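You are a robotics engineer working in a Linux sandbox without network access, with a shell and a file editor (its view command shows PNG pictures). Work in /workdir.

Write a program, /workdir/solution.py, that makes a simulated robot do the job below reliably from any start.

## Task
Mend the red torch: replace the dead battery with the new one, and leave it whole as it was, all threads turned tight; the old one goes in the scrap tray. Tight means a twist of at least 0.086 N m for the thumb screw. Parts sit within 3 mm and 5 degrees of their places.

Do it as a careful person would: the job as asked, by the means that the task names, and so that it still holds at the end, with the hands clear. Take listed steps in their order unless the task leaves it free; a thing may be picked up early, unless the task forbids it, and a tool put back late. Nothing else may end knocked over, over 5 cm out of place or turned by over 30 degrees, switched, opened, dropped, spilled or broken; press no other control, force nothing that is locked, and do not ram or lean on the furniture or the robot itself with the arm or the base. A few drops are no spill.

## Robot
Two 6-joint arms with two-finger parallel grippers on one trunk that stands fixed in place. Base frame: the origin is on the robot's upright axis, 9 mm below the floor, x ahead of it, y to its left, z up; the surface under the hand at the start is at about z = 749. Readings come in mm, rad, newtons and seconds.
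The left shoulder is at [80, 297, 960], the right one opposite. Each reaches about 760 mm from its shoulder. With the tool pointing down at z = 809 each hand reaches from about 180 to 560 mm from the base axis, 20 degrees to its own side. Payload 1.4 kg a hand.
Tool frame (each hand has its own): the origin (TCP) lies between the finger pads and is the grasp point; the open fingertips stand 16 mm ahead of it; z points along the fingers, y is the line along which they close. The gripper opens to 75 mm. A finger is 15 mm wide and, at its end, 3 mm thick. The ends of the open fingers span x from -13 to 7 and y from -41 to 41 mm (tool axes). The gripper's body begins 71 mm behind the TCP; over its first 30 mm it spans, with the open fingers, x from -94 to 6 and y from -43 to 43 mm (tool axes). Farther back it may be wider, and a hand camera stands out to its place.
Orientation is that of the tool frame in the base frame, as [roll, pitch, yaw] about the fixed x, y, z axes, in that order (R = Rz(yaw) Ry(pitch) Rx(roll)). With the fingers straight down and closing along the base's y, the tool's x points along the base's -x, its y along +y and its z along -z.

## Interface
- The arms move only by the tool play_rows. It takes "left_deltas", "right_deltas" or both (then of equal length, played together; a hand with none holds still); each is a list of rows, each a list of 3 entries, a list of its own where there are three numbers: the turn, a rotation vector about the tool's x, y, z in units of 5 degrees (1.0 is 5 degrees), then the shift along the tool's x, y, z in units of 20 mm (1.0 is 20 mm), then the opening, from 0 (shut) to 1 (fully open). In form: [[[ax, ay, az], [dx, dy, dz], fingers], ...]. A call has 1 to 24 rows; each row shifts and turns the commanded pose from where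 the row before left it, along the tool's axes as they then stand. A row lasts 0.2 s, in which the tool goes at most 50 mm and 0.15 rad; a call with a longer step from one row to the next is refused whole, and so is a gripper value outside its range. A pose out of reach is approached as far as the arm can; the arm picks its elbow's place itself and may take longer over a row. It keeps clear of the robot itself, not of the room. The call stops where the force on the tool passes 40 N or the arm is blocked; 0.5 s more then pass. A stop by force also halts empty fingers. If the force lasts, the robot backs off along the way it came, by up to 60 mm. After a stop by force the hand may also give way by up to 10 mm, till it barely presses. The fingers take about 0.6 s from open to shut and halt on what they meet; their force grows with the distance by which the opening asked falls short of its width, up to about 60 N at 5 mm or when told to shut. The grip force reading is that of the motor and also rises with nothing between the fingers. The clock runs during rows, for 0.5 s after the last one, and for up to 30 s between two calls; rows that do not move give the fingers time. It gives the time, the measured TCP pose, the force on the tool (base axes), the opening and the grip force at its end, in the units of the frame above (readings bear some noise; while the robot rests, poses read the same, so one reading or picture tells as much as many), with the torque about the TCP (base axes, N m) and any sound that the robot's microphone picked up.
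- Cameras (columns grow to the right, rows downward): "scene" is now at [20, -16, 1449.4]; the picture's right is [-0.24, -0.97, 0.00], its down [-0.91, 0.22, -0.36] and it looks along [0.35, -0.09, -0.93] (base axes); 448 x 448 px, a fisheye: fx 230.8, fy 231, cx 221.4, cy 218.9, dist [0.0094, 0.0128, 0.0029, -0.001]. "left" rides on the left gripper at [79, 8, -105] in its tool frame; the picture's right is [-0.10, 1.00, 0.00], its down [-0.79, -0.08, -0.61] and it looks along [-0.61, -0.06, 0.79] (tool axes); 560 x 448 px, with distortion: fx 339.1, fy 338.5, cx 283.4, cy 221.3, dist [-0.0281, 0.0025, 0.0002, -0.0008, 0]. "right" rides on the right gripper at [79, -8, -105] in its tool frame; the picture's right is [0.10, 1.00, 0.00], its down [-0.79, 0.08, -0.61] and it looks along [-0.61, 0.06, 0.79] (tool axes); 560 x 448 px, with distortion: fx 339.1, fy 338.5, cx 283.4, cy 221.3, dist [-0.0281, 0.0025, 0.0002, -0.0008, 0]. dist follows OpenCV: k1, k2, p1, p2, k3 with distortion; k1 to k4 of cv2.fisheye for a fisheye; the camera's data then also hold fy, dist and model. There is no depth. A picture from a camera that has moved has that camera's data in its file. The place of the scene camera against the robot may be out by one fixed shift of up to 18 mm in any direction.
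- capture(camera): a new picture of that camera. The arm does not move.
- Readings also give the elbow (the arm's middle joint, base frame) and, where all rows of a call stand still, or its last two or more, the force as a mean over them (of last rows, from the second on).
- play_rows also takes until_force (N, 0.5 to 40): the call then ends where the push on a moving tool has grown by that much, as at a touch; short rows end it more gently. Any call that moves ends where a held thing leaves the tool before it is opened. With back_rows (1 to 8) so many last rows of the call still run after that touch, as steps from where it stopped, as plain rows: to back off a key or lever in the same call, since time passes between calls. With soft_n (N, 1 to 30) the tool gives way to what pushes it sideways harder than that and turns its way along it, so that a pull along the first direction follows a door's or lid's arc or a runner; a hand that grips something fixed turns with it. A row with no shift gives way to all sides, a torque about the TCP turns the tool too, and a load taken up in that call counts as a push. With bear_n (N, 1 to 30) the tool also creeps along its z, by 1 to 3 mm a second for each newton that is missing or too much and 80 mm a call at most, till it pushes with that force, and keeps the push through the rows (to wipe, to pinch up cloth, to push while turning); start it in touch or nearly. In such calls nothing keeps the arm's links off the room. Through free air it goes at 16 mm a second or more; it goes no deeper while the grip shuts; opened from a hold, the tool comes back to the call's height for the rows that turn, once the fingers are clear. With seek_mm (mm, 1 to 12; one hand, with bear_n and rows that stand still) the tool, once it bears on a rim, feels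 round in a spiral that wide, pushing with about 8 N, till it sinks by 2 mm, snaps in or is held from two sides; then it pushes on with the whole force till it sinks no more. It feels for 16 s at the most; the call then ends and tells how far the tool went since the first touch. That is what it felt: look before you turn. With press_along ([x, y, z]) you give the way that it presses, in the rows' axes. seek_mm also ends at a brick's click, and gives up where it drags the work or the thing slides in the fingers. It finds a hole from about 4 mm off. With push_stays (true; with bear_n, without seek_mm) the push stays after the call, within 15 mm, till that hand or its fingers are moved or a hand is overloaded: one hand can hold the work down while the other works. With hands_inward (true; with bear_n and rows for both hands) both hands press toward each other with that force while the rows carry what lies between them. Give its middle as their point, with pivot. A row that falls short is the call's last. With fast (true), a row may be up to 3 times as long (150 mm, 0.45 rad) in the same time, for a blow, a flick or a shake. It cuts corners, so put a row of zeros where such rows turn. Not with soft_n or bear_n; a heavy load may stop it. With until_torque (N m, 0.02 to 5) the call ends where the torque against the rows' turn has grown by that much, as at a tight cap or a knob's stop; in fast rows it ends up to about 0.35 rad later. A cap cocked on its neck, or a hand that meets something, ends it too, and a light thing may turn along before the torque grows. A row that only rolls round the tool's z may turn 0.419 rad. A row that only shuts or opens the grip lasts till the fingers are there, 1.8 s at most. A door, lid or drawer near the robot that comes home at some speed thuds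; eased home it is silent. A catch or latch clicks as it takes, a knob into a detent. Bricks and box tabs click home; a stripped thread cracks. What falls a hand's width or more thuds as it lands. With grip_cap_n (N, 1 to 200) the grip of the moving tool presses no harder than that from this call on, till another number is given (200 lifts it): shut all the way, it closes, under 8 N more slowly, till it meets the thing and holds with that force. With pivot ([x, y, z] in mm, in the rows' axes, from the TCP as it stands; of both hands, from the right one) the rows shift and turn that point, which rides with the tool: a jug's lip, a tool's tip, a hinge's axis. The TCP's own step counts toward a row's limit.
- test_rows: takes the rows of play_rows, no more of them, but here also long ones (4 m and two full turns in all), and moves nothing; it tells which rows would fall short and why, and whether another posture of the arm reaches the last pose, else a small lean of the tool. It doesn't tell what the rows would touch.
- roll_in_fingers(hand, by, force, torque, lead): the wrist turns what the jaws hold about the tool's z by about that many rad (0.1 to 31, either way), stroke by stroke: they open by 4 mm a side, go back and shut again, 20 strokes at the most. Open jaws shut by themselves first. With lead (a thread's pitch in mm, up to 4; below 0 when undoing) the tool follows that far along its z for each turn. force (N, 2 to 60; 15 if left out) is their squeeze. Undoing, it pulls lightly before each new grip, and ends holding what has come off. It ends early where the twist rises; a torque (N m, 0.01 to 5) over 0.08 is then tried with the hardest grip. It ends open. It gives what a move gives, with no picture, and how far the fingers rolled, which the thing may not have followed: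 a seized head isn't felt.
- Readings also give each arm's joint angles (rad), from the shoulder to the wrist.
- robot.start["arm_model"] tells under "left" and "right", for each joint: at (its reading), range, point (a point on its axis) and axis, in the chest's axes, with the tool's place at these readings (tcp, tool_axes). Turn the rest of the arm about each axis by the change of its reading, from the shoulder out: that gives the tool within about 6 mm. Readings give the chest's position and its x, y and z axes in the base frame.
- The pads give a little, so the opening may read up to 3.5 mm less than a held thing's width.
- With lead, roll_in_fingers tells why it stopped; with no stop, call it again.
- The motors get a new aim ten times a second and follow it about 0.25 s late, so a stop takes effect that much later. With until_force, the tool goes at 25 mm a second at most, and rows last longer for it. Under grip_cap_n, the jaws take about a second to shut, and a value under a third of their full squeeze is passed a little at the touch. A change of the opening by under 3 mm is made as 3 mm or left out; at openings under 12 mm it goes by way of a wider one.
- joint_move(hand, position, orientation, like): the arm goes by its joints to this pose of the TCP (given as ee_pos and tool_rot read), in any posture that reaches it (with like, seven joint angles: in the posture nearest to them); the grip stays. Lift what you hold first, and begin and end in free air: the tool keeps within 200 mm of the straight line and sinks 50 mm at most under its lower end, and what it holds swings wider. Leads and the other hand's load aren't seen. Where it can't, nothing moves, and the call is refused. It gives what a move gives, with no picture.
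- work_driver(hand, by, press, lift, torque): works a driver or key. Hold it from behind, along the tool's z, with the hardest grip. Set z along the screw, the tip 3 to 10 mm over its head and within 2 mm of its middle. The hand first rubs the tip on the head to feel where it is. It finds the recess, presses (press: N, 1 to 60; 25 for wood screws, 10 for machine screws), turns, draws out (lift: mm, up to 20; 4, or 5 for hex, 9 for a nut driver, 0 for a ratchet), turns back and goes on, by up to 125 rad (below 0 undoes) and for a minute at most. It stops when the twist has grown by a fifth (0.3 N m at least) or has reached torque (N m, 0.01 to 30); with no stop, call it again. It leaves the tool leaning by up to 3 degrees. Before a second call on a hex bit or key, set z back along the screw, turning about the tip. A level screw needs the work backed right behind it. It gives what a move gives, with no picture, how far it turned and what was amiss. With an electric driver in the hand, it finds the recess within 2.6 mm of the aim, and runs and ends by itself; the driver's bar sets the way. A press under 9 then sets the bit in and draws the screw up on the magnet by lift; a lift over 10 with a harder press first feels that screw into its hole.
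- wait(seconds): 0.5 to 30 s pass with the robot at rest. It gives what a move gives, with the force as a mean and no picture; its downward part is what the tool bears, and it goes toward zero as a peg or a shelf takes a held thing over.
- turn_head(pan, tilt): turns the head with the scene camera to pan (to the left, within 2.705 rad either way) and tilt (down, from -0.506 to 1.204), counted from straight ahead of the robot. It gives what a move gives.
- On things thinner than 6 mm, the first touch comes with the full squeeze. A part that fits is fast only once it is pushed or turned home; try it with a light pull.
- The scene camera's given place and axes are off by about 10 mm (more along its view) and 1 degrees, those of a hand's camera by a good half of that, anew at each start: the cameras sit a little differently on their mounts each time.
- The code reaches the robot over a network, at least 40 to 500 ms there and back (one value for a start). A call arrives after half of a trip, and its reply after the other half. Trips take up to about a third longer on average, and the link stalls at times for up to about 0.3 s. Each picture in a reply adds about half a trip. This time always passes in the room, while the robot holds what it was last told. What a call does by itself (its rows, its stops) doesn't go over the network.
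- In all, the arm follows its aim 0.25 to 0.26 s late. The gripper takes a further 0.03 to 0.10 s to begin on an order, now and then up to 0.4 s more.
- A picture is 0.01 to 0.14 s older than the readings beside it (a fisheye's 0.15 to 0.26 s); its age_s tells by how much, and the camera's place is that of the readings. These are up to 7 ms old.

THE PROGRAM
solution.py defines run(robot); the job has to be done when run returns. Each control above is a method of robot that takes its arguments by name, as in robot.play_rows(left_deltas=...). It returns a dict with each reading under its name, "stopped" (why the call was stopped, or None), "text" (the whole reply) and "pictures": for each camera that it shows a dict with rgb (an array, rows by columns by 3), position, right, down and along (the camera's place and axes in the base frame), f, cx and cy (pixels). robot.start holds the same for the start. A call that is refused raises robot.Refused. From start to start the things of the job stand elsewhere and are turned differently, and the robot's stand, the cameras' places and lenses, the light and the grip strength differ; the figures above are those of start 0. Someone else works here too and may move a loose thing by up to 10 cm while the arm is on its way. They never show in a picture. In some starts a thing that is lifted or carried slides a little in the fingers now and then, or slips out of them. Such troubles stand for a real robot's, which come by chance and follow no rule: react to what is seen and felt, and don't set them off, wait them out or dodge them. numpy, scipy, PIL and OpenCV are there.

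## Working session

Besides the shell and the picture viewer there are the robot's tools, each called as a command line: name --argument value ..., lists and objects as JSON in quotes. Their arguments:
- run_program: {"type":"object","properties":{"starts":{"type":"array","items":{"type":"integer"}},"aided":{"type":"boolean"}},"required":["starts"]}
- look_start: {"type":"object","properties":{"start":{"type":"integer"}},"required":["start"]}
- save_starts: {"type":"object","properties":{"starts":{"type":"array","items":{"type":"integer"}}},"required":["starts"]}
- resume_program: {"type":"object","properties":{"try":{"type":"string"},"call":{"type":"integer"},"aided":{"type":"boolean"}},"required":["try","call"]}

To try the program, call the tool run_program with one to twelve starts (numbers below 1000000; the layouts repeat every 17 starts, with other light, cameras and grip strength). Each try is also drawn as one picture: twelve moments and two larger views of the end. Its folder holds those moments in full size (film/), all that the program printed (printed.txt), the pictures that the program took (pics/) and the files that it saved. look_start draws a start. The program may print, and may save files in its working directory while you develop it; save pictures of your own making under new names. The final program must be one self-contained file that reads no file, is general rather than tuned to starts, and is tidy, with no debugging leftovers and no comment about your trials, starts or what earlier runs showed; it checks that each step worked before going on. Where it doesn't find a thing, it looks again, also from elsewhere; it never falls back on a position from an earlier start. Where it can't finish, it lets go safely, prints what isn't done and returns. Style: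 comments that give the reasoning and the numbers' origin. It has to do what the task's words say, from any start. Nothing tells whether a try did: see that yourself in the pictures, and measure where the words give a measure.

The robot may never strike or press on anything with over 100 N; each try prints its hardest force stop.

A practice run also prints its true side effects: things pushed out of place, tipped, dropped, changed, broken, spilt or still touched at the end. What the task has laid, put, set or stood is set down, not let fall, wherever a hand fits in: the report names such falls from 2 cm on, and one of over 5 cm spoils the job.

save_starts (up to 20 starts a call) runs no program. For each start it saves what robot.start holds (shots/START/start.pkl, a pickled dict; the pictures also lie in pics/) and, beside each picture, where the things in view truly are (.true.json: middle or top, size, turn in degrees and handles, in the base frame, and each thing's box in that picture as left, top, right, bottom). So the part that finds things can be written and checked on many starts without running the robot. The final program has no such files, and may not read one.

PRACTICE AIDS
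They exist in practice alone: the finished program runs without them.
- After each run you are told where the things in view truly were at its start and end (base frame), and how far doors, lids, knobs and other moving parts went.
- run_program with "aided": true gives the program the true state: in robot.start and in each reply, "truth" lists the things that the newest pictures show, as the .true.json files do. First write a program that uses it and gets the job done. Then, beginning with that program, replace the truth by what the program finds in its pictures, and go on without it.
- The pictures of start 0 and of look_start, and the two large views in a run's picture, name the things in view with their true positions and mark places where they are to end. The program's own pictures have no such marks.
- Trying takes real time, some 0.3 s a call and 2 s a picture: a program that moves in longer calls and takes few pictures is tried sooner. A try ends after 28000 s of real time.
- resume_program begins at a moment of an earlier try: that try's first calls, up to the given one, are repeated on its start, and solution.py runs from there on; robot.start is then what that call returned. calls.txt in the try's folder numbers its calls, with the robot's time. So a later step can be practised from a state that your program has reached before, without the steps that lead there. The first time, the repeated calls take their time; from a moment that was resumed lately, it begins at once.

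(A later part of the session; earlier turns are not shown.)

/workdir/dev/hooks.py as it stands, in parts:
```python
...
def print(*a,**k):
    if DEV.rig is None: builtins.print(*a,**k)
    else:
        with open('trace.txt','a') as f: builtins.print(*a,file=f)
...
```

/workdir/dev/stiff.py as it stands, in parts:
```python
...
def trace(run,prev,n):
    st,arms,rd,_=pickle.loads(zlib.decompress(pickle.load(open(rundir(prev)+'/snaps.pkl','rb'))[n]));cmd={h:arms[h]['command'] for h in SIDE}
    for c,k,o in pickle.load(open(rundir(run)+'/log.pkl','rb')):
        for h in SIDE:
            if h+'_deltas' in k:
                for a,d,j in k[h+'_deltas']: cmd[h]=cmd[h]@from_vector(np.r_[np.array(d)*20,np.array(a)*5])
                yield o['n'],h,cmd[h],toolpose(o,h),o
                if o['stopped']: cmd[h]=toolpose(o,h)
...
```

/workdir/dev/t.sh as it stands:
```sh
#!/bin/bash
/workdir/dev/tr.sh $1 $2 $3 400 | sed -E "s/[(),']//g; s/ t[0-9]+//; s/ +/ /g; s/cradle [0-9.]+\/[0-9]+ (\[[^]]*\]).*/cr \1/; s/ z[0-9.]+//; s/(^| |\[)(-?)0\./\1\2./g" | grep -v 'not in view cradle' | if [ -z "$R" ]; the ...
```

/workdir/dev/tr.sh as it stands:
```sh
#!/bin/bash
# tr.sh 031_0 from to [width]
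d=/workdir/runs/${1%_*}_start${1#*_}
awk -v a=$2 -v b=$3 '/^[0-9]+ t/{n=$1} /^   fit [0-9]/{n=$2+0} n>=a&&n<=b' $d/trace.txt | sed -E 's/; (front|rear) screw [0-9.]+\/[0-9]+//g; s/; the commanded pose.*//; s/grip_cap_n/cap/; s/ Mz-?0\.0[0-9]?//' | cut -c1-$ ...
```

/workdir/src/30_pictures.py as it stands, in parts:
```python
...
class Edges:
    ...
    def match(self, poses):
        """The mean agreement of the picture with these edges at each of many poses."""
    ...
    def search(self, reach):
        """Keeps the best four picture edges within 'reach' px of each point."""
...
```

run_program --starts '[300,301,303,304,306,308,309,310,311,312,313,316]' --aided true

```text
start 300: the program ran to its end; ended at 978 s after 638 calls; force stops 0; side effects: none; picture: runs/073_start300/film.png
truly, at the start (base frame, mm): new battery middle [648.0, 62.0, 754.0], turned 60.0 degrees; case cover middle [479.0, 146.0, 799.0], turned -50.0 degrees; grip clip middle [492.0, 204.0, 782.0], turned -50.0 degrees; thumb screw middle [403.0, 215.0, 798.0], turned -50.0 degrees; scrap tray top [496.0, -94.0, 743.0], turned -50.0 degrees; torch body middle [479.0, 146.0, 776.0], turned -50.0 degrees; scrap tray middle [496.0, -94.0, 752.0], turned -50.0 degrees; leaflet middle [668.0, 395.0, 872.0], turned -45.0 degrees
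truly, at the end (base frame, mm): case cover middle [478.0, 146.0, 799.0], turned -50.0 degrees; grip clip middle [492.0, 204.0, 782.0], turned -50.0 degrees; thumb screw middle [402.0, 215.0, 798.0], turned -156.0 degrees; thumb screw middle [493.0, 106.0, 798.0], turned -107.0 degrees; dead battery middle [497.0, -94.0, 758.0], turned -51.0 degrees; scrap tray top [496.0, -94.0, 743.0], turned -50.0 degrees; brown mailer right lid wing middle [232.0, 556.0, 741.0], turned to 0.0 degrees (shut 90.0, open 0.0); brown mailer lid middle [171.0, 630.0, 741.0], turned to -0.0 degrees (shut 90.0, open 0.0); brown mailer back wall middle [108.0, 578.0, 741.0], turned to -0.0 degrees (shut 90.0, open 0.0); brown mailer tuck flap middle [231.0, 679.0, 741.0], turned to -0.0 degrees (shut 90.0, open 0.0); brown mailer middle [44.0, 525.0, 741.0], turned -50.0 degrees; scrap tray middle [496.0, -94.0, 752.0], turned -50.0 degrees; leaflet middle [668.0, 395.0, 872.0], turned -45.0 degrees; brown mailer front wall middle [-19.0, 472.0, 741.0], turned to 0.0 degrees (shut 90.0, open 0.0); torch body middle [478.0, 146.0, 776.0], turned -50.0 degrees; leaflet middle [368.0, 812.0, 872.0], turned -50.0 degrees
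truly, parts that move: brown mailer lid turns from 90 (shut) to 0 (open) degrees: -0 at the start, -0 to -0 on the way, -0 at the end; brown mailer back wall turns from 90 (shut) to 0 (open) degrees: -0 at the start, -0 to -0 on the way, -0 at the end; brown mailer tuck flap turns from 90 (shut) to 0 (open) degrees: -0 at the start, -0 to -0 on the way, -0 at the end; brown mailer front wall turns from 90 (shut) to 0 (open) degrees: 0 at the start, 0 to 0 on the way, 0 at the end; brown mailer left lid wing turns from 90 (shut) to 0 (open) degrees: 0 at the start, 0 to 0 on the way, 0 at the end; brown mailer left back ear turns from 90 (shut) to 0 (open) degrees: 0 at the start, 0 to 0 on the way, 0 at the end; brown mailer right inner wall turns from 90 (shut) to 0 (open) degrees: -0 at the start, -0 to -0 on the way, -0 at the end; brown mailer right back ear turns from 90 (shut) to 0 (open) degrees: 0 at the start, 0 to 0 on the way, 0 at the end

start 301: the program ran to its end; ended at 934 s after 626 calls; force stops 0; side effects: none; picture: runs/073_start301/film.png
truly, at the start (base frame, mm): new battery middle [619.0, 25.0, 749.0], turned 102.0 degrees; case cover middle [422.0, 137.0, 794.0], turned -46.0 degrees; grip clip middle [431.0, 196.0, 778.0], turned -46.0 degrees; thumb screw middle [340.0, 200.0, 793.0], turned -46.0 degrees; thumb screw middle [439.0, 98.0, 793.0], turned -46.0 degrees; scrap tray top [458.0, -101.0, 738.0], turned -46.0 degrees; torch body middle [422.0, 137.0, 771.0], turned -46.0 degrees; scrap tray middle [458.0, -101.0, 747.0], turned -46.0 degrees; leaflet middle [728.0, 277.0, 867.0], turned -45.0 degrees
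truly, at the end (base frame, mm): case cover middle [421.0, 137.0, 794.0], turned -46.0 degrees; grip clip middle [430.0, 196.0, 778.0], turned -46.0 degrees; thumb screw middle [438.0, 98.0, 793.0], turned -177.0 degrees; dead battery middle [457.0, -101.0, 754.0], turned -46.0 degrees; scrap tray top [458.0, -101.0, 738.0], turned -46.0 degrees; brown mailer right lid wing middle [142.0, 526.0, 736.0], turned to 0.0 degrees (shut 90.0, open 0.0); scrap tray middle [458.0, -101.0, 747.0], turned -46.0 degrees; brown mailer lid middle [76.0, 595.0, 736.0], turned to -0.0 degrees (shut 90.0, open 0.0); torch body middle [421.0, 137.0, 771.0], turned -46.0 degrees; brown mailer back wall middle [18.0, 538.0, 736.0], turned to -0.0 degrees (shut 90.0, open 0.0); leaflet middle [258.0, 792.0, 867.0], turned -46.0 degrees; brown mailer middle [-42.0, 480.0, 736.0], turned -46.0 degrees
truly, parts that move: brown mailer tuck flap turns from 90 (shut) to 0 (open) degrees: -0 at the start, -0 to -0 on the way, -0 at the end; brown mailer lid turns from 90 (shut) to 0 (open) degrees: -0 at the start, -0 to -0 on the way, -0 at the end; brown mailer back wall turns from 90 (shut) to 0 (open) degrees: -0 at the start, -0 to -0 on the way, -0 at the end; brown mailer right lid wing turns from 90 (shut) to 0 (open) degrees: 0 at the start, 0 to 0 on the way, 0 at the end; brown mailer right inner wall turns from 90 (shut) to 0 (open) degrees: -0 at the start, -0 to -0 on the way, -0 at the end; brown mailer right back ear turns from 90 (shut) to 0 (open) degrees: 0 at the start, 0 to 0 on the way, 0 at the end; brown mailer front wall turns from 90 (shut) to 0 (open) degrees: 0 at the start, 0 to 0 on the way, 0 at the end; brown mailer left lid wing turns from 90 (shut) to 0 (open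) degrees: 0 at the start, 0 to 0 on the way, 0 at the end

start 303: the program ran to its end; ended at 715 s after 512 calls; force stops 0; side effects: none; picture: runs/073_start303/film.png
truly, at the start (base frame, mm): new battery middle [679.0, -26.0, 757.0], turned 146.0 degrees; case cover middle [472.0, 124.0, 801.0], turned -42.0 degrees; grip clip middle [477.0, 183.0, 785.0], turned -42.0 degrees; thumb screw middle [387.0, 182.0, 800.0], turned -42.0 degrees; thumb screw middle [492.0, 86.0, 800.0], turned -42.0 degrees; scrap tray top [524.0, -111.0, 746.0], turned -42.0 degrees; brown mailer right lid wing middle [169.0, 495.0, 743.0], turned to 0.0 degrees (shut 90.0, open 0.0); brown mailer tuck flap middle [151.0, 616.0, 743.0], turned to -0.0 degrees (shut 90.0, open 0.0); brown mailer lid middle [98.0, 559.0, 743.0], turned to -0.0 degrees (shut 90.0, open 0.0); brown mailer back wall middle [44.0, 499.0, 743.0], turned to -0.0 degrees (shut 90.0, open 0.0); leaflet middle [268.0, 767.0, 874.0], turned -42.0 degrees; brown mailer right inner wall middle [124.0, 313.0, 743.0], turned to -0.0 degrees (shut 90.0, open 0.0); brown mailer left lid wing middle [28.0, 622.0, 743.0], turned to 0.0 degrees (shut 90.0, open 0.0); scrap tray middle [524.0, -111.0, 754.0], turned -42.0 degrees; brown mailer middle [-12.0, 437.0, 743.0], turned -42.0 degrees; torch body middle [472.0, 124.0, 779.0], turned -42.0 degrees
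truly, at the end (base frame, mm): new battery middle [444.0, 129.0, 780.0], turned -42.0 degrees; side lamp middle [302.0, 269.0, 746.0], turned -27.0 degrees; case cover middle [341.0, 40.0, 761.0], turned -42.0 degrees; battery keeper middle [412.0, 159.0, 800.0], turned -42.0 degrees; grip clip middle [347.0, 99.0, 753.0], turned -42.0 degrees; dead battery middle [526.0, -111.0, 761.0], turned -42.0 degrees; scrap tray top [524.0, -111.0, 746.0], turned -42.0 degrees; torch body middle [479.0, 118.0, 779.0], turned -42.0 degrees; leaflet middle [703.0, 267.0, 874.0], turned -29.0 degrees; scrap tray middle [524.0, -111.0, 754.0], turned -42.0 degrees
truly, parts that move: brown mailer right lid wing turns from 90 (shut) to 0 (open) degrees: 0 at the start, 0 to 0 on the way, 0 at the end; brown mailer tuck flap turns from 90 (shut) to 0 (open) degrees: -0 at the start, -0 to -0 on the way, -0 at the end; brown mailer lid turns from 90 (shut) to 0 (open) degrees: -0 at the start, -0 to -0 on the way, -0 at the end; brown mailer back wall turns from 90 (shut) to 0 (open) degrees: -0 at the start, -0 to -0 on the way, -0 at the end; brown mailer right inner wall turns from 90 (shut) to 0 (open) degrees: -0 at the start, -0 to -0 on the way, -0 at the end; brown mailer left lid wing turns from 90 (shut) to 0 (open) degrees: 0 at the start, 0 to 0 on the way, 0 at the end; brown mailer left back ear turns from 90 (shut) to 0 (open) degrees: 0 at the start, 0 to 0 on the way, 0 at the end; brown mailer front wall turns from 90 (shut) to 0 (open) degrees: 0 at the start, 0 to 0 on the way, 0 at the end
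378 the keeper doesn't snap on
423 the keeper doesn't snap on
470 the keeper doesn't snap on
512 the keeper doesn't snap on
FAILED RuntimeError('too many')

start 304: the program ran to its end; ended at 1329 s after 775 calls; force stops 0; side effects: none; picture: runs/073_start304/film.png
truly, at the start (base frame, mm): new battery middle [661.0, -97.0, 758.0], turned -56.0 degrees; case cover middle [505.0, 65.0, 803.0], turned -39.0 degrees; grip clip middle [507.0, 124.0, 787.0], turned -39.0 degrees; thumb screw middle [417.0, 118.0, 802.0], turned -39.0 degrees; thumb screw middle [528.0, 28.0, 802.0], turned -39.0 degrees; scrap tray top [570.0, -167.0, 747.0], turned -39.0 degrees; brown mailer right inner wall middle [147.0, 235.0, 745.0], turned to -0.0 degrees (shut 90.0, open 0.0); torch body middle [505.0, 65.0, 780.0], turned -39.0 degrees; scrap tray middle [570.0, -167.0, 756.0], turned -39.0 degrees; brown mailer right lid wing middle [182.0, 418.0, 745.0], turned to 0.0 degrees (shut 90.0, open 0.0); leaflet middle [721.0, 173.0, 876.0], turned -29.0 degrees
truly, at the end (base frame, mm): case cover middle [507.0, 63.0, 803.0], turned -39.0 degrees; grip clip middle [510.0, 123.0, 787.0], turned -39.0 degrees; thumb screw middle [419.0, 116.0, 802.0], turned -175.0 degrees; thumb screw middle [529.0, 26.0, 802.0], turned -16.0 degrees; dead battery middle [567.0, -170.0, 762.0], turned -39.0 degrees; scrap tray top [570.0, -167.0, 747.0], turned -39.0 degrees; brown mailer right lid wing middle [182.0, 418.0, 745.0], turned to 0.0 degrees (shut 90.0, open 0.0); brown mailer tuck flap middle [157.0, 538.0, 745.0], turned to -0.0 degrees (shut 90.0, open 0.0); brown mailer lid middle [108.0, 478.0, 745.0], turned to -0.0 degrees (shut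 90.0, open 0.0); leaflet middle [265.0, 696.0, 876.0], turned -39.0 degrees; brown mailer right inner wall middle [147.0, 235.0, 745.0], turned to -0.0 degrees (shut 90.0, open 0.0); brown mailer left lid wing middle [34.0, 538.0, 745.0], turned to 0.0 degrees (shut 90.0, open 0.0); scrap tray middle [570.0, -167.0, 756.0], turned -39.0 degrees
truly, parts that move: brown mailer right inner wall turns from 90 (shut) to 0 (open) degrees: -0 at the start, -0 to -0 on the way, -0 at the end; brown mailer right lid wing turns from 90 (shut) to 0 (open) degrees: 0 at the start, 0 to 0 on the way, 0 at the end; brown mailer tuck flap turns from 90 (shut) to 0 (open) degrees: -0 at the start, -0 to -0 on the way, -0 at the end; brown mailer lid turns from 90 (shut) to 0 (open) degrees: -0 at the start, -0 to -0 on the way, -0 at the end; brown mailer left lid wing turns from 90 (shut) to 0 (open) degrees: 0 at the start, 0 to 0 on the way, 0 at the end; brown mailer right wall top turns from 90 (shut) to 0 (open) degrees: -0 at the start, -0 to -0 on the way, -0 at the end; brown mailer right outer wall turns from 90 (shut) to 0 (open) degrees: -0 at the start, -0 to -0 on the way, -0 at the end; brown mailer right front ear turns from 90 (shut) to 0 (open) degrees: -0 at the start, -0 to -0 on the way, -0 at the end
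455 the lamp isn't on its seat

start 306: the program ran to its end; ended at 905 s after 638 calls; force stops 0; side effects: none; picture: runs/073_start306/film.png
truly, at the start (base frame, mm): new battery middle [593.0, -122.0, 757.0], turned -117.0 degrees; case cover middle [435.0, 94.0, 801.0], turned -51.0 degrees; grip clip middle [449.0, 152.0, 785.0], turned -51.0 degrees; thumb screw middle [360.0, 163.0, 800.0], turned -51.0 degrees; thumb screw middle [450.0, 54.0, 800.0], turned -51.0 degrees; scrap tray top [452.0, -146.0, 746.0], turned -51.0 degrees; scrap tray middle [452.0, -146.0, 754.0], turned -51.0 degrees; torch body middle [435.0, 94.0, 779.0], turned -51.0 degrees; brown mailer right lid wing middle [189.0, 505.0, 743.0], turned to 0.0 degrees (shut 90.0, open 0.0); leaflet middle [687.0, 265.0, 875.0], turned -57.0 degrees
truly, at the end (base frame, mm): case cover middle [435.0, 93.0, 801.0], turned -51.0 degrees; grip clip middle [449.0, 151.0, 785.0], turned -51.0 degrees; thumb screw middle [359.0, 163.0, 800.0], turned -151.0 degrees; thumb screw middle [449.0, 53.0, 800.0], turned -53.0 degrees; dead battery middle [452.0, -146.0, 761.0], turned -50.0 degrees; scrap tray top [452.0, -146.0, 746.0], turned -51.0 degrees; brown mailer right lid wing middle [189.0, 505.0, 743.0], turned to 0.0 degrees (shut 90.0, open 0.0); scrap tray middle [452.0, -146.0, 754.0], turned -51.0 degrees; brown mailer lid middle [129.0, 578.0, 743.0], turned to -0.0 degrees (shut 90.0, open 0.0); brown mailer tuck flap middle [189.0, 628.0, 743.0], turned to -0.0 degrees (shut 90.0, open 0.0); brown mailer back wall middle [66.0, 527.0, 743.0], turned to -0.0 degrees (shut 90.0, open 0.0); leaflet middle [327.0, 760.0, 875.0], turned -51.0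 degrees; brown mailer middle [2.0, 474.0, 743.0], turned -51.0 degrees; brown mailer left back ear middle [0.0, 605.0, 743.0], turned to 0.0 degrees (shut 90.0, open 0.0); torch body middle [435.0, 93.0, 779.0], turned -51.0 degrees; leaflet middle [687.0, 265.0, 875.0], turned -57.0 degrees
truly, parts that move: brown mailer right lid wing turns from 90 (shut) to 0 (open) degrees: 0 at the start, 0 to 0 on the way, 0 at the end; brown mailer lid turns from 90 (shut) to 0 (open) degrees: -0 at the start, -0 to -0 on the way, -0 at the end; brown mailer tuck flap turns from 90 (shut) to 0 (open) degrees: -0 at the start, -0 to -0 on the way, -0 at the end; brown mailer back wall turns from 90 (shut) to 0 (open) degrees: -0 at the start, -0 to -0 on the way, -0 at the end; brown mailer left lid wing turns from 90 (shut) to 0 (open) degrees: 0 at the start, 0 to 0 on the way, 0 at the end; brown mailer right back ear turns from 90 (shut) to 0 (open) degrees: 0 at the start, 0 to 0 on the way, 0 at the end; brown mailer right inner wall turns from 90 (shut) to 0 (open) degrees: -0 at the start, -0 to -0 on the way, -0 at the end; brown mailer left back ear turns from 90 (shut) to 0 (open) degrees: 0 at the start, 0 to 0 on the way, 0 at the end

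start 308: the program ran to its end; ended at 1006 s after 733 calls; force stops 0; side effects: none; picture: runs/073_start308/film.png
truly, at the start (base frame, mm): new battery middle [685.0, -13.0, 761.0], turned -2.0 degrees; case cover middle [500.0, 73.0, 805.0], turned -41.0 degrees; grip clip middle [504.0, 133.0, 789.0], turned -41.0 degrees; thumb screw middle [414.0, 130.0, 804.0], turned -41.0 degrees; scrap tray top [555.0, -161.0, 750.0], turned -41.0 degrees; scrap tray middle [555.0, -161.0, 758.0], turned -41.0 degrees; torch body middle [500.0, 73.0, 782.0], turned -41.0 degrees; brown mailer right lid wing middle [191.0, 439.0, 747.0], turned to 0.0 degrees (shut 90.0, open 0.0); leaflet middle [707.0, 242.0, 878.0], turned -51.0 degrees
truly, at the end (base frame, mm): case cover middle [502.0, 72.0, 805.0], turned -41.0 degrees; grip clip middle [506.0, 131.0, 789.0], turned -42.0 degrees; thumb screw middle [416.0, 129.0, 804.0], turned -174.0 degrees; thumb screw middle [522.0, 34.0, 804.0], turned -13.0 degrees; dead battery middle [555.0, -165.0, 765.0], turned -41.0 degrees; scrap tray top [555.0, -161.0, 750.0], turned -41.0 degrees; brown mailer right lid wing middle [191.0, 439.0, 747.0], turned to 0.0 degrees (shut 90.0, open 0.0); brown mailer tuck flap middle [171.0, 561.0, 747.0], turned to -0.0 degrees (shut 90.0, open 0.0); brown mailer lid middle [119.0, 502.0, 747.0], turned to -0.0 degrees (shut 90.0, open 0.0); leaflet middle [285.0, 714.0, 878.0], turned -41.0 degrees; brown mailer left back ear middle [-12.0, 508.0, 747.0], turned to 0.0 degrees (shut 90.0, open 0.0); scrap tray middle [555.0, -161.0, 758.0], turned -41.0 degrees; brown mailer front wall middle [-44.0, 317.0, 747.0], turned to 0.0 degrees (shut 90.0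, open 0.0); brown mailer left outer wall middle [-75.0, 455.0, 747.0], turned to -0.0 degrees (shut 90.0, open 0.0)
truly, parts that move: brown mailer right lid wing turns from 90 (shut) to 0 (open) degrees: 0 at the start, 0 to 0 on the way, 0 at the end; brown mailer tuck flap turns from 90 (shut) to 0 (open) degrees: -0 at the start, -0 to -0 on the way, -0 at the end; brown mailer lid turns from 90 (shut) to 0 (open) degrees: -0 at the start, -0 to -0 on the way, -0 at the end; brown mailer left lid wing turns from 90 (shut) to 0 (open) degrees: 0 at the start, 0 to 0 on the way, 0 at the end; brown mailer left back ear turns from 90 (shut) to 0 (open) degrees: 0 at the start, 0 to 0 on the way, 0 at the end; brown mailer front wall turns from 90 (shut) to 0 (open) degrees: 0 at the start, 0 to 0 on the way, 0 at the end; brown mailer right inner wall turns from 90 (shut) to 0 (open) degrees: -0 at the start, -0 to -0 on the way, -0 at the end; brown mailer right wall top turns from 90 (shut) to 0 (open) degrees: -0 at the start, -0 to -0 on the way, -0 at the end

start 309: the program ran to its end; ended at 843 s after 630 calls; force stops 0; side effects: none; picture: runs/073_start309/film.png
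truly, at the start (base frame, mm): new battery middle [609.0, 179.0, 753.0], turned -48.0 degrees; case cover middle [464.0, 163.0, 798.0], turned -42.0 degrees; grip clip middle [469.0, 223.0, 782.0], turned -42.0 degrees; thumb screw middle [378.0, 220.0, 797.0], turned -42.0 degrees; scrap tray top [517.0, -71.0, 742.0], turned -42.0 degrees; torch body middle [464.0, 163.0, 775.0], turned -42.0 degrees; scrap tray middle [517.0, -71.0, 751.0], turned -42.0 degrees; leaflet middle [713.0, 353.0, 871.0], turned -41.0 degrees
truly, at the end (base frame, mm): case cover middle [463.0, 163.0, 798.0], turned -42.0 degrees; grip clip middle [468.0, 223.0, 782.0], turned -41.0 degrees; thumb screw middle [377.0, 220.0, 797.0], turned -137.0 degrees; thumb screw middle [483.0, 126.0, 797.0], turned -30.0 degrees; dead battery middle [515.0, -71.0, 757.0], turned -43.0 degrees; scrap tray top [517.0, -71.0, 742.0], turned -42.0 degrees; brown mailer right lid wing middle [158.0, 532.0, 740.0], turned to 0.0 degrees (shut 90.0, open 0.0); brown mailer lid middle [87.0, 596.0, 740.0], turned to -0.0 degrees (shut 90.0, open 0.0); brown mailer tuck flap middle [139.0, 653.0, 740.0], turned to -0.0 degrees (shut 90.0, open 0.0); brown mailer back wall middle [33.0, 535.0, 740.0], turned to -0.0 degrees (shut 90.0, open 0.0); torch body middle [463.0, 163.0, 775.0], turned -42.0 degrees; brown mailer middle [-23.0, 473.0, 740.0], turned -42.0 degrees; leaflet middle [255.0, 805.0, 871.0], turned -42.0 degrees; scrap tray middle [517.0, -71.0, 751.0], turned -42.0 degrees; leaflet middle [713.0, 353.0, 871.0], turned -41.0 degrees
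truly, parts that move: brown mailer lid turns from 90 (shut) to 0 (open) degrees: -0 at the start, -0 to -0 on the way, -0 at the end; brown mailer tuck flap turns from 90 (shut) to 0 (open) degrees: -0 at the start, -0 to -0 on the way, -0 at the end; brown mailer back wall turns from 90 (shut) to 0 (open) degrees: -0 at the start, -0 to -0 on the way, -0 at the end; brown mailer left lid wing turns from 90 (shut) to 0 (open) degrees: 0 at the start, 0 to 0 on the way, 0 at the end; brown mailer right lid wing turns from 90 (shut) to 0 (open) degrees: 0 at the start, 0 to 0 on the way, 0 at the end; brown mailer right inner wall turns from 90 (shut) to 0 (open) degrees: -0 at the start, -0 to -0 on the way, -0 at the end; brown mailer right wall top turns from 90 (shut) to 0 (open) degrees: -0 at the start, -0 to -0 on the way, -0 at the end; brown mailer right outer wall turns from 90 (shut) to 0 (open) degrees: -0 at the start, -0 to -0 on the way, -0 at the end

start 310: the program ran to its end; ended at 990 s after 682 calls; force stops 0; side effects: none; picture: runs/073_start310/film.png
truly, at the start (base frame, mm): new battery middle [581.0, -5.0, 752.0], turned 52.0 degrees; case cover middle [421.0, 136.0, 797.0], turned -46.0 degrees; grip clip middle [430.0, 195.0, 780.0], turned -46.0 degrees; thumb screw middle [340.0, 200.0, 796.0], turned -46.0 degrees; thumb screw middle [438.0, 97.0, 796.0], turned -46.0 degrees; scrap tray top [456.0, -102.0, 741.0], turned -46.0 degrees; torch body middle [421.0, 136.0, 774.0], turned -46.0 degrees; scrap tray middle [456.0, -102.0, 750.0], turned -46.0 degrees; leaflet middle [724.0, 277.0, 870.0], turned -42.0 degrees
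truly, at the end (base frame, mm): case cover middle [420.0, 136.0, 797.0], turned -46.0 degrees; grip clip middle [430.0, 195.0, 780.0], turned -46.0 degrees; thumb screw middle [340.0, 200.0, 796.0], turned -148.0 degrees; thumb screw middle [437.0, 97.0, 796.0], turned -175.0 degrees; dead battery middle [457.0, -103.0, 756.0], turned -46.0 degrees; scrap tray top [456.0, -102.0, 741.0], turned -46.0 degrees; scrap tray middle [456.0, -102.0, 750.0], turned -46.0 degrees; brown mailer lid middle [78.0, 596.0, 739.0], turned to -0.0 degrees (shut 90.0, open 0.0); brown mailer back wall middle [20.0, 540.0, 739.0], turned to -0.0 degrees (shut 90.0, open 0.0); torch body middle [420.0, 136.0, 774.0], turned -46.0 degrees; leaflet middle [262.0, 792.0, 870.0], turned -46.0 degrees; brown mailer middle [-40.0, 482.0, 739.0], turned -46.0 degrees; brown mailer left lid wing middle [12.0, 664.0, 739.0], turned to 0.0 degrees (shut 90.0, open 0.0)
truly, parts that move: brown mailer tuck flap turns from 90 (shut) to 0 (open) degrees: -0 at the start, -0 to -0 on the way, -0 at the end; brown mailer lid turns from 90 (shut) to 0 (open) degrees: -0 at the start, -0 to -0 on the way, -0 at the end; brown mailer back wall turns from 90 (shut) to 0 (open) degrees: -0 at the start, -0 to -0 on the way, -0 at the end; brown mailer right lid wing turns from 90 (shut) to 0 (open) degrees: 0 at the start, 0 to 0 on the way, 0 at the end; brown mailer right inner wall turns from 90 (shut) to 0 (open) degrees: -0 at the start, -0 to -0 on the way, -0 at the end; brown mailer right back ear turns from 90 (shut) to 0 (open) degrees: 0 at the start, 0 to 0 on the way, 0 at the end; brown mailer front wall turns from 90 (shut) to 0 (open) degrees: 0 at the start, 0 to 0 on the way, 0 at the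 end; brown mailer left lid wing turns from 90 (shut) to 0 (open) degrees: 0 at the start, 0 to 0 on the way, 0 at the end

start 311: the program ran to its end; ended at 964 s after 700 calls; force stops 0; side effects: none; picture: runs/073_start311/film.png
truly, at the start (base frame, mm): new battery middle [726.0, 39.0, 763.0], turned 139.0 degrees; case cover middle [472.0, 122.0, 807.0], turned -40.0 degrees; grip clip middle [475.0, 181.0, 791.0], turned -40.0 degrees; thumb screw middle [385.0, 176.0, 806.0], turned -40.0 degrees; scrap tray top [610.0, -43.0, 752.0], turned 24.0 degrees; torch body middle [472.0, 122.0, 784.0], turned -40.0 degrees; leaflet middle [587.0, 375.0, 880.0], turned -51.0 degrees; scrap tray middle [610.0, -43.0, 760.0], turned 24.0 degrees
truly, at the end (base frame, mm): case cover middle [473.0, 121.0, 807.0], turned -39.0 degrees; grip clip middle [476.0, 180.0, 791.0], turned -39.0 degrees; thumb screw middle [495.0, 84.0, 806.0], turned -114.0 degrees; dead battery middle [608.0, -45.0, 767.0], turned 24.0 degrees; scrap tray top [610.0, -43.0, 752.0], turned 24.0 degrees; leaflet middle [587.0, 375.0, 880.0], turned -51.0 degrees; brown mailer tuck flap middle [129.0, 599.0, 749.0], turned to -0.0 degrees (shut 90.0, open 0.0); brown mailer lid middle [79.0, 539.0, 749.0], turned to -0.0 degrees (shut 90.0, open 0.0); brown mailer back wall middle [27.0, 477.0, 749.0], turned to -0.0 degrees (shut 90.0, open 0.0); leaflet middle [239.0, 756.0, 880.0], turned -40.0 degrees; brown mailer middle [-26.0, 413.0, 749.0], turned -40.0 degrees; torch body middle [473.0, 121.0, 784.0], turned -40.0 degrees; brown mailer left lid wing middle [6.0, 600.0, 749.0], turned to 0.0 degrees (shut 90.0, open 0.0); brown mailer left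 back ear middle [-53.0, 541.0, 749.0], turned to 0.0 degrees (shut 90.0, open 0.0)
truly, parts that move: brown mailer tuck flap turns from 90 (shut) to 0 (open) degrees: -0 at the start, -0 to -0 on the way, -0 at the end; brown mailer lid turns from 90 (shut) to 0 (open) degrees: -0 at the start, -0 to -0 on the way, -0 at the end; brown mailer back wall turns from 90 (shut) to 0 (open) degrees: -0 at the start, -0 to -0 on the way, -0 at the end; brown mailer left lid wing turns from 90 (shut) to 0 (open) degrees: 0 at the start, 0 to 0 on the way, 0 at the end; brown mailer right lid wing turns from 90 (shut) to 0 (open) degrees: 0 at the start, 0 to 0 on the way, 0 at the end; brown mailer right inner wall turns from 90 (shut) to 0 (open) degrees: -0 at the start, -0 to -0 on the way, -0 at the end; brown mailer right wall top turns from 90 (shut) to 0 (open) degrees: -0 at the start, -0 to -0 on the way, -0 at the end; brown mailer right outer wall turns from 90 (shut) to 0 (open) degrees: -0 at the start, -0 to -0 on the way, -0 at the end

start 312: the program ran to its end; ended at 898 s after 635 calls; force stops 0; side effects: none; picture: runs/073_start312/film.png
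truly, at the start (base frame, mm): new battery middle [613.0, 79.0, 749.0], turned -63.0 degrees; case cover middle [405.0, 107.0, 793.0], turned -47.0 degrees; grip clip middle [416.0, 166.0, 777.0], turned -47.0 degrees; thumb screw middle [326.0, 173.0, 792.0], turned -47.0 degrees; thumb screw middle [421.0, 68.0, 792.0], turned -47.0 degrees; torch body middle [405.0, 107.0, 770.0], turned -47.0 degrees; scrap tray middle [435.0, -131.0, 746.0], turned -47.0 degrees; leaflet middle [601.0, 364.0, 866.0], turned -51.0 degrees
truly, at the end (base frame, mm): case cover middle [404.0, 108.0, 793.0], turned -47.0 degrees; grip clip middle [415.0, 166.0, 777.0], turned -48.0 degrees; thumb screw middle [421.0, 68.0, 792.0], turned -147.0 degrees; dead battery middle [434.0, -130.0, 753.0], turned -47.0 degrees; scrap tray top [435.0, -131.0, 738.0], turned -47.0 degrees; scrap tray middle [435.0, -131.0, 746.0], turned -47.0 degrees; brown mailer right lid wing middle [137.0, 505.0, 735.0], turned to 0.0 degrees (shut 90.0, open 0.0); leaflet middle [601.0, 364.0, 866.0], turned -51.0 degrees; brown mailer tuck flap middle [130.0, 627.0, 735.0], turned to -0.0 degrees (shut 90.0, open 0.0); brown mailer lid middle [73.0, 575.0, 735.0], turned to -0.0 degrees (shut 90.0, open 0.0); leaflet middle [261.0, 767.0, 866.0], turned -47.0 degrees; brown mailer back wall middle [13.0, 520.0, 735.0], turned to -0.0 degrees (shut 90.0, open 0.0); torch body middle [404.0, 107.0, 770.0], turned -48.0 degrees; brown mailer middle [-48.0, 464.0, 735.0], turned -47.0 degrees; brown mailer left lid wing middle [9.0, 645.0, 735.0], turned to 0.0 degrees (shut 90.0, open 0.0)
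truly, parts that move: brown mailer tuck flap turns from 90 (shut) to 0 (open) degrees: -0 at the start, -0 to -0 on the way, -0 at the end; brown mailer lid turns from 90 (shut) to 0 (open) degrees: -0 at the start, -0 to -0 on the way, -0 at the end; brown mailer back wall turns from 90 (shut) to 0 (open) degrees: -0 at the start, -0 to -0 on the way, -0 at the end; brown mailer left lid wing turns from 90 (shut) to 0 (open) degrees: 0 at the start, 0 to 0 on the way, 0 at the end; brown mailer right lid wing turns from 90 (shut) to 0 (open) degrees: 0 at the start, 0 to 0 on the way, 0 at the end; brown mailer right inner wall turns from 90 (shut) to 0 (open) degrees: -0 at the start, -0 to -0 on the way, -0 at the end; brown mailer right back ear turns from 90 (shut) to 0 (open) degrees: 0 at the start, 0 to 0 on the way, 0 at the end; brown mailer front wall turns from 90 (shut) to 0 (open) degrees: 0 at the start, 0 to 0 on the way, 0 at the end

start 313: the program ran to its end; ended at 592 s after 295 calls; force stops 0; side effects: none; picture: runs/073_start313/film.png
truly, at the start (base frame, mm): new battery middle [569.0, -100.0, 764.0], turned -81.0 degrees; case cover middle [427.0, 72.0, 808.0], turned -45.0 degrees; grip clip middle [436.0, 131.0, 792.0], turned -45.0 degrees; thumb screw middle [345.0, 134.0, 807.0], turned -45.0 degrees; thumb screw middle [445.0, 33.0, 807.0], turned -45.0 degrees; scrap tray top [465.0, -166.0, 753.0], turned -45.0 degrees; scrap tray middle [465.0, -166.0, 761.0], turned -45.0 degrees; brown mailer right lid wing middle [145.0, 459.0, 750.0], turned to 0.0 degrees (shut 90.0, open 0.0); torch body middle [427.0, 72.0, 786.0], turned -45.0 degrees; brown mailer tuck flap middle [134.0, 582.0, 750.0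], turned to -0.0 degrees (shut 90.0, open 0.0); leaflet middle [260.0, 726.0, 881.0], turned -45.0 degrees; brown mailer lid middle [79.0, 527.0, 750.0], turned to -0.0 degrees (shut 90.0, open 0.0); brown mailer back wall middle [21.0, 470.0, 750.0], turned to -0.0 degrees (shut 90.0, open 0.0); brown mailer left lid wing middle [12.0, 595.0, 750.0], turned to 0.0 degrees (shut 90.0, open 0.0); brown mailer middle [-38.0, 412.0, 750.0], turned -45.0 degrees; brown mailer left back ear middle [-52.0, 542.0, 750.0], turned to 0.0 degrees (shut 90.0, open 0.0)
truly, at the end (base frame, mm): new battery middle [569.0, -100.0, 764.0], turned -81.0 degrees; side lamp middle [286.0, 211.0, 753.0], turned -45.0 degrees; case cover middle [335.0, -18.0, 768.0], turned -46.0 degrees; grip clip middle [345.0, 39.0, 760.0], turned -46.0 degrees; dead battery middle [226.0, 131.0, 764.0], turned -89.0 degrees; scrap tray top [465.0, -166.0, 753.0], turned -45.0 degrees; brown mailer right inner wall middle [90.0, 281.0, 750.0], turned to -0.0 degrees (shut 90.0, open 0.0); torch body middle [427.0, 72.0, 786.0], turned -46.0 degrees; brown mailer right lid wing middle [145.0, 459.0, 750.0], turned to 0.0 degrees (shut 90.0, open 0.0); brown mailer tuck flap middle [134.0, 582.0, 750.0], turned to -0.0 degrees (shut 90.0, open 0.0); leaflet middle [260.0, 726.0, 881.0], turned -45.0 degrees; brown mailer lid middle [79.0, 527.0, 750.0], turned to -0.0 degrees (shut 90.0, open 0.0); brown mailer back wall middle [21.0, 470.0, 750.0], turned to -0.0 degrees (shut 90.0, open 0.0); leaflet middle [616.0, 268.0, 881.0], turned -57.0 degrees; scrap tray middle [465.0, -166.0, 761.0], turned -45.0 degrees; brown mailer middle [-38.0, 412.0, 750.0], turned -45.0 degrees
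truly, parts that move: brown mailer right lid wing turns from 90 (shut) to 0 (open) degrees: 0 at the start, 0 to 0 on the way, 0 at the end; brown mailer tuck flap turns from 90 (shut) to 0 (open) degrees: -0 at the start, -0 to -0 on the way, -0 at the end; brown mailer lid turns from 90 (shut) to 0 (open) degrees: -0 at the start, -0 to -0 on the way, -0 at the end; brown mailer back wall turns from 90 (shut) to 0 (open) degrees: -0 at the start, -0 to -0 on the way, -0 at the end; brown mailer left lid wing turns from 90 (shut) to 0 (open) degrees: 0 at the start, 0 to 0 on the way, 0 at the end; brown mailer left back ear turns from 90 (shut) to 0 (open) degrees: 0 at the start, 0 to 0 on the way, 0 at the end; brown mailer right inner wall turns from 90 (shut) to 0 (open) degrees: -0 at the start, -0 to -0 on the way, -0 at the end; brown mailer front wall turns from 90 (shut) to 0 (open) degrees: 0 at the start, 0 to 0 on the way, 0 at the end
242 m stopped in row 3 (left hand): the held thing left the tool
264 the left arm is out of reach
287 the right arm is out of reach
295 the right arm is out of reach
FAILED RuntimeError('too many')

start 316: the program ran to its end; ended at 665 s after 514 calls; force stops 0; side effects: none; picture: runs/073_start316/film.png
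truly, at the start (base frame, mm): new battery middle [633.0, -301.0, 762.0], turned -145.0 degrees; case cover middle [451.0, -87.0, 806.0], turned -84.0 degrees; grip clip middle [495.0, -46.0, 790.0], turned -84.0 degrees; thumb screw middle [426.0, 13.0, 805.0], turned -84.0 degrees; scrap tray top [333.0, -297.0, 751.0], turned -84.0 degrees; brown mailer right outer wall middle [311.0, 355.0, 748.0], turned to -0.0 degrees (shut 90.0, open 0.0); scrap tray middle [333.0, -297.0, 759.0], turned -84.0 degrees; brown mailer middle [299.0, 469.0, 748.0], turned -84.0 degrees; brown mailer right wall top middle [314.0, 320.0, 748.0], turned to -0.0 degrees (shut 90.0, open 0.0); brown mailer right front ear middle [228.0, 359.0, 748.0], turned to -0.0 degrees (shut 90.0, open 0.0); brown mailer right back ear middle [391.0, 376.0, 748.0], turned to 0.0 degrees (shut 90.0, open 0.0); brown mailer front wall middle [217.0, 460.0, 748.0], turned to 0.0 degrees (shut 90.0, open 0.0); brown mailer right inner wall middle [318.0, 286.0, 748.0], turned to -0.0 degrees (shut 90.0, open 0.0); brown mailer back wall middle [382.0, 478.0, 748.0], turned to -0.0 degrees (shut 90.0, open 0.0); torch body middle [451.0, -87.0, 784.0], turned -84.0 degrees; brown mailer right lid wing middle [472.0, 392.0, 748.0], turned to 0.0 degrees (shut 90.0, open 0.0)
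truly, at the end (base frame, mm): new battery middle [432.0, -51.0, 794.0], turned -84.0 degrees; case cover middle [321.0, 90.0, 766.0], turned 52.0 degrees; battery keeper middle [445.0, 94.0, 752.0], turned -129.0 degrees; grip clip middle [262.0, 92.0, 758.0], turned 51.0 degrees; dead battery middle [333.0, -300.0, 766.0], turned -84.0 degrees; scrap tray top [333.0, -297.0, 751.0], turned -84.0 degrees; torch body middle [450.0, -81.0, 790.0], turned -84.0 degrees; scrap tray middle [333.0, -297.0, 759.0], turned -84.0 degrees; leaflet middle [694.0, 6.0, 880.0], turned -89.0 degrees; brown mailer right outer wall middle [311.0, 355.0, 748.0], turned to -0.0 degrees (shut 90.0, open 0.0); brown mailer right back ear middle [391.0, 376.0, 748.0], turned to 0.0 degrees (shut 90.0, open 0.0)
truly, parts that move: brown mailer right outer wall turns from 90 (shut) to 0 (open) degrees: -0 at the start, -0 to -0 on the way, -0 at the end; brown mailer right wall top turns from 90 (shut) to 0 (open) degrees: -0 at the start, -0 to -0 on the way, -0 at the end; brown mailer right front ear turns from 90 (shut) to 0 (open) degrees: -0 at the start, -0 to -0 on the way, -0 at the end; brown mailer right back ear turns from 90 (shut) to 0 (open) degrees: 0 at the start, 0 to 0 on the way, 0 at the end; brown mailer front wall turns from 90 (shut) to 0 (open) degrees: 0 at the start, 0 to 0 on the way, 0 at the end; brown mailer right inner wall turns from 90 (shut) to 0 (open) degrees: -0 at the start, -0 to -0 on the way, -0 at the end; brown mailer back wall turns from 90 (shut) to 0 (open) degrees: -0 at the start, -0 to -0 on the way, -0 at the end; brown mailer right lid wing turns from 90 (shut) to 0 (open) degrees: 0 at the start, 0 to 0 on the way, 0 at the end
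360 the new battery isn't down in its bay
408 the new battery isn't down in its bay
469 the new battery isn't down in its bay
514 the new battery isn't down in its bay
FAILED RuntimeError('too many')
```

```bash
cd /workdir; grep "SNAP" runs/073_start303/trace.txt | cut -c4-22 | tr '\n' ';'; echo; grep -n "heard\|off seat\|> battery\|> out " runs/073_start303/trace.txt | sed 's/ t[0-9]* / /; s/r\[[^]]*\]//' | cut -c1-140 | tail -32; dev/t.sh 073_303 352 378 130 | grep -v "^ fit"
```

```text
SNAP 24 1 torch, th;SNAP 104 2 front sc;SNAP 174 3 rear scr;SNAP 194 4 cover of;SNAP 213 5 side lam;SNAP 239 6 battery';SNAP 273 7 dead bat;SNAP 338 8 new batt;SNAP 378 trouble (7;SNAP 423 trouble (8;SNAP 470 trouble (8;SNAP 512 trouble (9;SNAP 512 end (935 s;
99:   > out 3.2 1.3 0.7 41.7 -0.5 -0.3 -0.2
109:   > out 18.16 1.3 0.2 40.6 -0.0 -0.1 0.1
199:   > out 16.9 1.6 -1.0 39.7 0.0 -0.0 0.0
235:183 L12  tip[3.0 -0.9 90.7]  push[0.4 0.2 -0.6] Mz0.0 o55.7 g26 {'heard': 'pop'}
238:   > out 46.62 0.7 0.2 39.9 -0.3 -0.1 0.1
265:   > out 24.55 1.7 0.4 39.8 -0.3 -0.4 -0.2
295:227 L5  tip[-70.5 -0.5 52.0]  push[-0.1 0.2 -7.8] Mz0.0 o21.0 g53 {'heard': 'pop'}
299:   > out 25.23 1.4 0.6 40.2 -0.2 -0.0 0.0
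339:   > out 43.01 1.2 -0.5 39.2 0.1 -0.1 -0.0
421:   > battery 1.81 6.05
441:   > off seat new battery True -1.0 -0.3 1.0 -0.1 0.4 -0.2
482:   > off seat keeper True -0.2 0.4 2.6 -0.1 0.7 -0.2
490:375 L4  tip[-80.4 -1.4 60.4]  push[0.0 0.1 -17.2] Mz-0.08 o13.0 g0 {'heard': 'snap'}
495:   > off seat keeper True -0.5 0.2 2.0 0.0 0.9 -0.4
539:   > off seat keeper True 0.1 -0.0 0.6 -0.2 0.2 -0.1
556:   > off seat keeper True -0.0 0.1 1.1 0.0 0.3 -0.3
602:   > off seat keeper True 0.2 -0.1 0.7 -0.2 0.1 -0.3
619:   > off seat keeper True -0.0 0.1 1.2 -0.1 0.2 -0.3
660:   > off seat keeper True -0.0 -0.1 1.7 -0.4 0.3 -0.6
677:   > off seat keeper True -0.3 -0.0 1.5 -0.4 0.6 -0.5
352 L1 tip[-64.2 .7 66.6] push[.1 -.2 1.0] o21.0 g37 
353 L1 tip[-63.6 .3 67.7] push[.0 -.1 .5] o21.0 g36 
354 L1 tip[-64.3 .4 68.5] push[.0 -.1 .2] o21.0 g37 
356 L1 tip[-65.2 .4 66.4] push[-.1 -.0 .3] o21.0 g36 
357 L1 tip[-65.4 .5 66.4] push[.0 -.3 .3] o21.0 g37 
358 L1 tip[-64.6 -.2 67.9] push[.0 .0 -.5] o21.0 g36 
359 L1 tip[-64.5 -.5 68.1] push[.0 .1 -.6] o21.0 g37 
 > hover -.1 -.0 12.8 -.1 -.1 -.0
360 L3 tip[-64.3 -1.1 59.9] push[-.1 .0 -.4] o21.0 g36 
 > down 4.59
361 L1 tip[-64.7 -.4 57.7] push[.1 .0 -.4] o21.0 g37 
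 > down 2.43
362 L2 tip[-64.0 -.7 56.9] push[.1 .2 -1.7] o21.0 g36 
 > down 1.63
363 L3 tip[-63.8 -.2 56.6] push[.1 .1 -3.7] o21.0 g36 
364 L1 tip[-64.3 -1.1 58.8] push[.2 .2 -1.0] o21.0 g37 
365 L2 tip[-62.8 -.8 58.3] push[-.0 .1 -.8] o35.0 g0 
366 L2 tip[-63.9 -1.4 102.5] push[-.0 -.0 .4] o35.0 g0 
 > off seat keeper True -.2 .4 2.6 -.1 .7 -.2
368 L1 tip[-81.3 1.3 84.5] push[.2 -.2 -.0] o13.0 g0 
370 L1 tip[-79.0 -.9 75.4] push[-.3 .1 -.5] o13.0 g0 
371 L1 tip[-80.5 .7 74.6] push[-.1 .0 -.0] o13.0 g0 
372 L7 tip[-79.9 -.9 62.9] push[.2 .2 -6.5] o13.0 g0 
373 L4 tip[-80.6 -.5 62.3] push[.1 .1 -10.1] o13.0 g0 
374 L4 tip[-80.5 -1.4 61.9] push[.1 .2 -14.0] o13.0 g0 
375 L4 tip[-80.4 -1.4 60.4] push[.0 .1 -17.2] o13.0 g0 {heard: snap}
376 L5 tip[-79.6 .1 72.8] push[.1 .0 -.3] o13.0 g0 
377 L2 tip[-79.1 1.2 103.4] push[.2 .1 -.8] o50.0 g0 
 > off seat keeper True -.5 .2 2.0 .0 .9 -.4
Trying to snap the keeper on: the keeper doesnt snap on.
 > at fit_keeper
== SNAP 378 trouble 757 s
```

```bash
cd /workdir; cat > dev/sounds.py <<'E'
import glob,re,sys
for d in sorted(sum([glob.glob(f'/workdir/runs/{a}_*') for a in sys.argv[1:]],[])):
    step=0;out={}
    for l in open(d+'/trace.txt'):
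        m=re.match(r'== SNAP \d+ (\d+) ',l)
        if m: step=int(m[1])
        m=re.search(r"push\[\S+ \S+ (\S+)\].*'heard': '([^']*)'",l)
        if m and 6<=step<=9: out.setdefault(step+1,[]).append(f'{m[2][:12]}@{float(m[1]):.0f}')
        m=re.search(r"off seat (.*) (True|False) (\S+) (\S+) (\S+)",l)
        if m and step<=9: out.setdefault(step+1,[]).append(f'{"" if m[2]=="True" else "?"}({m[3]},{m[5]})')
    print(d.split('/')[-1].replace('start',''),' '.join(f'{k}:'+''.join(v[:6]) for k,v in out.items()))
E
python3 dev/sounds.py 072 073; dev/t.sh 073_316 322 362 130 | grep -v "^ fit"
```

```text
072_1 8:(0.1,0.4) 9:(0.6,0.8)snap@-17(0.4,0.2) 10:(0.2,0.1)
072_109 8:(0.6,0.7) 9:(0.5,1.7)snap@-17(0.2,0.8) 10:(0.0,0.5)
072_172 8:(-0.1,1.0) 9:(0.3,1.3)snap@-20(0.2,0.9) 10:(0.6,0.5)
072_177 8:(-0.5,0.6) 9:(0.3,1.1)snap@-17(0.3,0.5) 10:(0.9,0.2)
072_183 8:(-0.2,0.7) 9:(0.8,1.0)snap@-17(0.4,0.5) 10:(0.5,0.6)
072_184 8:(-0.3,0.9) 9:(0.4,1.3)snap@-22(0.3,0.4) 10:(0.5,0.2)
072_220 8:(-0.4,0.9) 9:(0.6,0.6)snap@-18(0.5,0.4) 10:(-0.2,0.6)
072_8 8:(-0.8,0.4) 9:(0.6,1.2)snap@-18(0.3,0.5) 10:(1.0,0.0)
073_300 8:(-0.6,1.0) 9:(0.5,0.6)snap@-17(0.5,0.1) 10:(-0.0,0.5)
073_301 8:(-0.6,0.8) 9:(0.5,0.9)snap@-17(0.3,0.3) 10:(0.3,0.3)
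073_303 8:(-1.0,1.0) 9:(-0.2,2.6)snap@-17(-0.5,2.0)(0.1,0.6)(-0.0,1.1)(0.2,0.7)
073_304 8:(-0.1,0.6) 9:(0.3,1.3)snap@-17(0.3,0.7) 10:(-4.4,5.0)(0.1,0.3)
073_306 8:(-0.8,0.8) 9:(-0.0,2.0)snap@-22(-0.3,1.7) 10:(0.9,-0.0)
073_308 8:(-0.6,0.3) 9:(0.5,1.2)snap@-21(0.2,0.8) 10:(0.4,-0.2)
073_309 8:(-1.2,1.3) 9:(0.3,1.4)snap@-22(0.1,0.8) 10:(1.3,-0.3)
073_310 8:(-1.0,0.7) 9:(0.2,0.9)snap@-17(0.2,0.6) 10:(0.2,-0.0)
073_311 8:(-0.5,0.9) 9:(1.2,0.6)snap@-17(0.6,-0.2) 10:(-0.1,0.7)
073_312 8:(-0.4,0.9) 9:(0.4,0.9)snap@-13(0.2,0.7) 10:(0.1,0.2)
073_313 
073_316 8:(-2.9,3.9)(-1.2,9.1)(-1.7,9.2)(-0.6,9.2)
322 L22 tip[23.9 -112.4 60.8] push[-.5 -.1 .8] o74.6 g0 
324 L1 tip[21.4 -110.4 32.2] push[-.2 -.4 1.1] o74.6 g0 
326 L2 tip[22.5 -109.6 19.7] push[.4 .1 -.2] o74.6 g0 
327 L1 tip[20.1 -110.3 16.8] push[.1 .1 .8] o74.6 g0 
328 L1 tip[21.7 -109.8 19.5] push[.1 .1 .0] o74.6 g0 
329 L2 cap=50 tip[22.0 -110.0 19.5] push[-.0 .2 .0] o43.6 g51 
330 L1 tip[21.9 -109.1 36.8] push[.0 .2 .0] o43.6 g51 
331 L8 tip[-30.3 5.2 97.0] push[.1 .0 -.9] o43.6 g51 
333 L2 tip[-32.2 1.4 80.2] push[.1 -.1 -.9] o43.6 g50 
334 L1 tip[-30.7 2.6 82.0] push[-.2 .1 -1.4] o43.6 g51 
335 L1 tip[-33.4 .0 73.8] push[-.0 -.2 .9] o43.6 g51 
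336 L1 tip[-33.7 -.4 75.3] push[.1 -.0 .4] o43.6 g51 
338 L1 tip[-31.7 1.9 76.1] push[.1 .1 -.5] o43.6 g51 
339 L1 tip[-32.8 -.5 74.1] push[-.1 .1 .1] o43.6 g51 
340 L1 tip[-32.2 .3 74.4] push[.1 -.1 .0] o43.6 g50 
 > hover .3 -.1 33.8 .1 .1 -.3
341 L3 tip[-32.9 -.2 67.6] push[-.1 .0 -.2] o43.6 g50 
 > down 27.0
342 L2 tip[-34.6 -.9 60.6] push[-.0 .0 .6] o43.6 g51 
 > down 19.93
343 L2 tip[-34.7 .6 56.9] push[-.0 .1 -.3] o43.6 g51 
344 L3 tip[-33.9 -1.0 47.0] push[-.1 .1 .2] o43.6 g51 
345 L1 tip[-34.5 -.5 44.9] push[-.0 .1 -.2] o43.6 g51 
 > battery -.53 4.25
346 L1 tip[-34.6 .3 46.3] push[-.2 -.1 .2] o43.6 g51 
347 L2 tip[-34.7 -1.4 45.1] push[-.3 -.1 .5] o57.6 g0 
348 L2 tip[-36.3 -1.7 91.4] push[.2 .1 -.4] o57.6 g0 
349 L3 tip[-24.1 -1.7 77.1] push[-.1 -.0 1.1] o16.0 g0 
351 L2 tip[-22.4 .2 63.9] push[-.3 .0 -.0] o16.0 g0 
352 L8 tip[-24.6 -.5 52.0] push[.4 -.1 -6.3] o16.0 g0 
353 L4 tip[-24.2 -1.5 51.6] push[.4 .2 -10.4] o15.9 g0 
354 L4 tip[-24.0 -1.5 51.5] push[-.1 -.0 -14.1] o16.0 g0 
355 L4 tip[-23.8 -1.6 50.8] push[-.1 -.1 -17.9] o16.0 g0 
356 L4 tip[-25.1 -3.3 48.7] push[-.3 -.2 -22.5] o16.0 g0 
357 L4 tip[-25.7 -3.8 46.3] push[-.2 -.2 -27.0] o16.0 g0 
358 L8 tip[-20.2 -.4 60.6] push[-.1 .2 .2] o16.0 g0 
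359 L2 tip[-20.9 1.2 91.8] push[-.0 -.0 -.1] o59.6 g0 
 > off seat new battery True -2.9 .8 3.9 -.5 1.4 -.1
Trying to fit the new battery: the new battery isnt down in its bay.
 > at fit_battery
== SNAP 360 trouble 662 s
361 L2 tip[-21.3 .7 91.1] push[-.0 .0 -.1] o67.6 g0 
362 L3 tip[-21.9 -1.4 137.9] push[.0 .1 .8] o67.6 g0 
```

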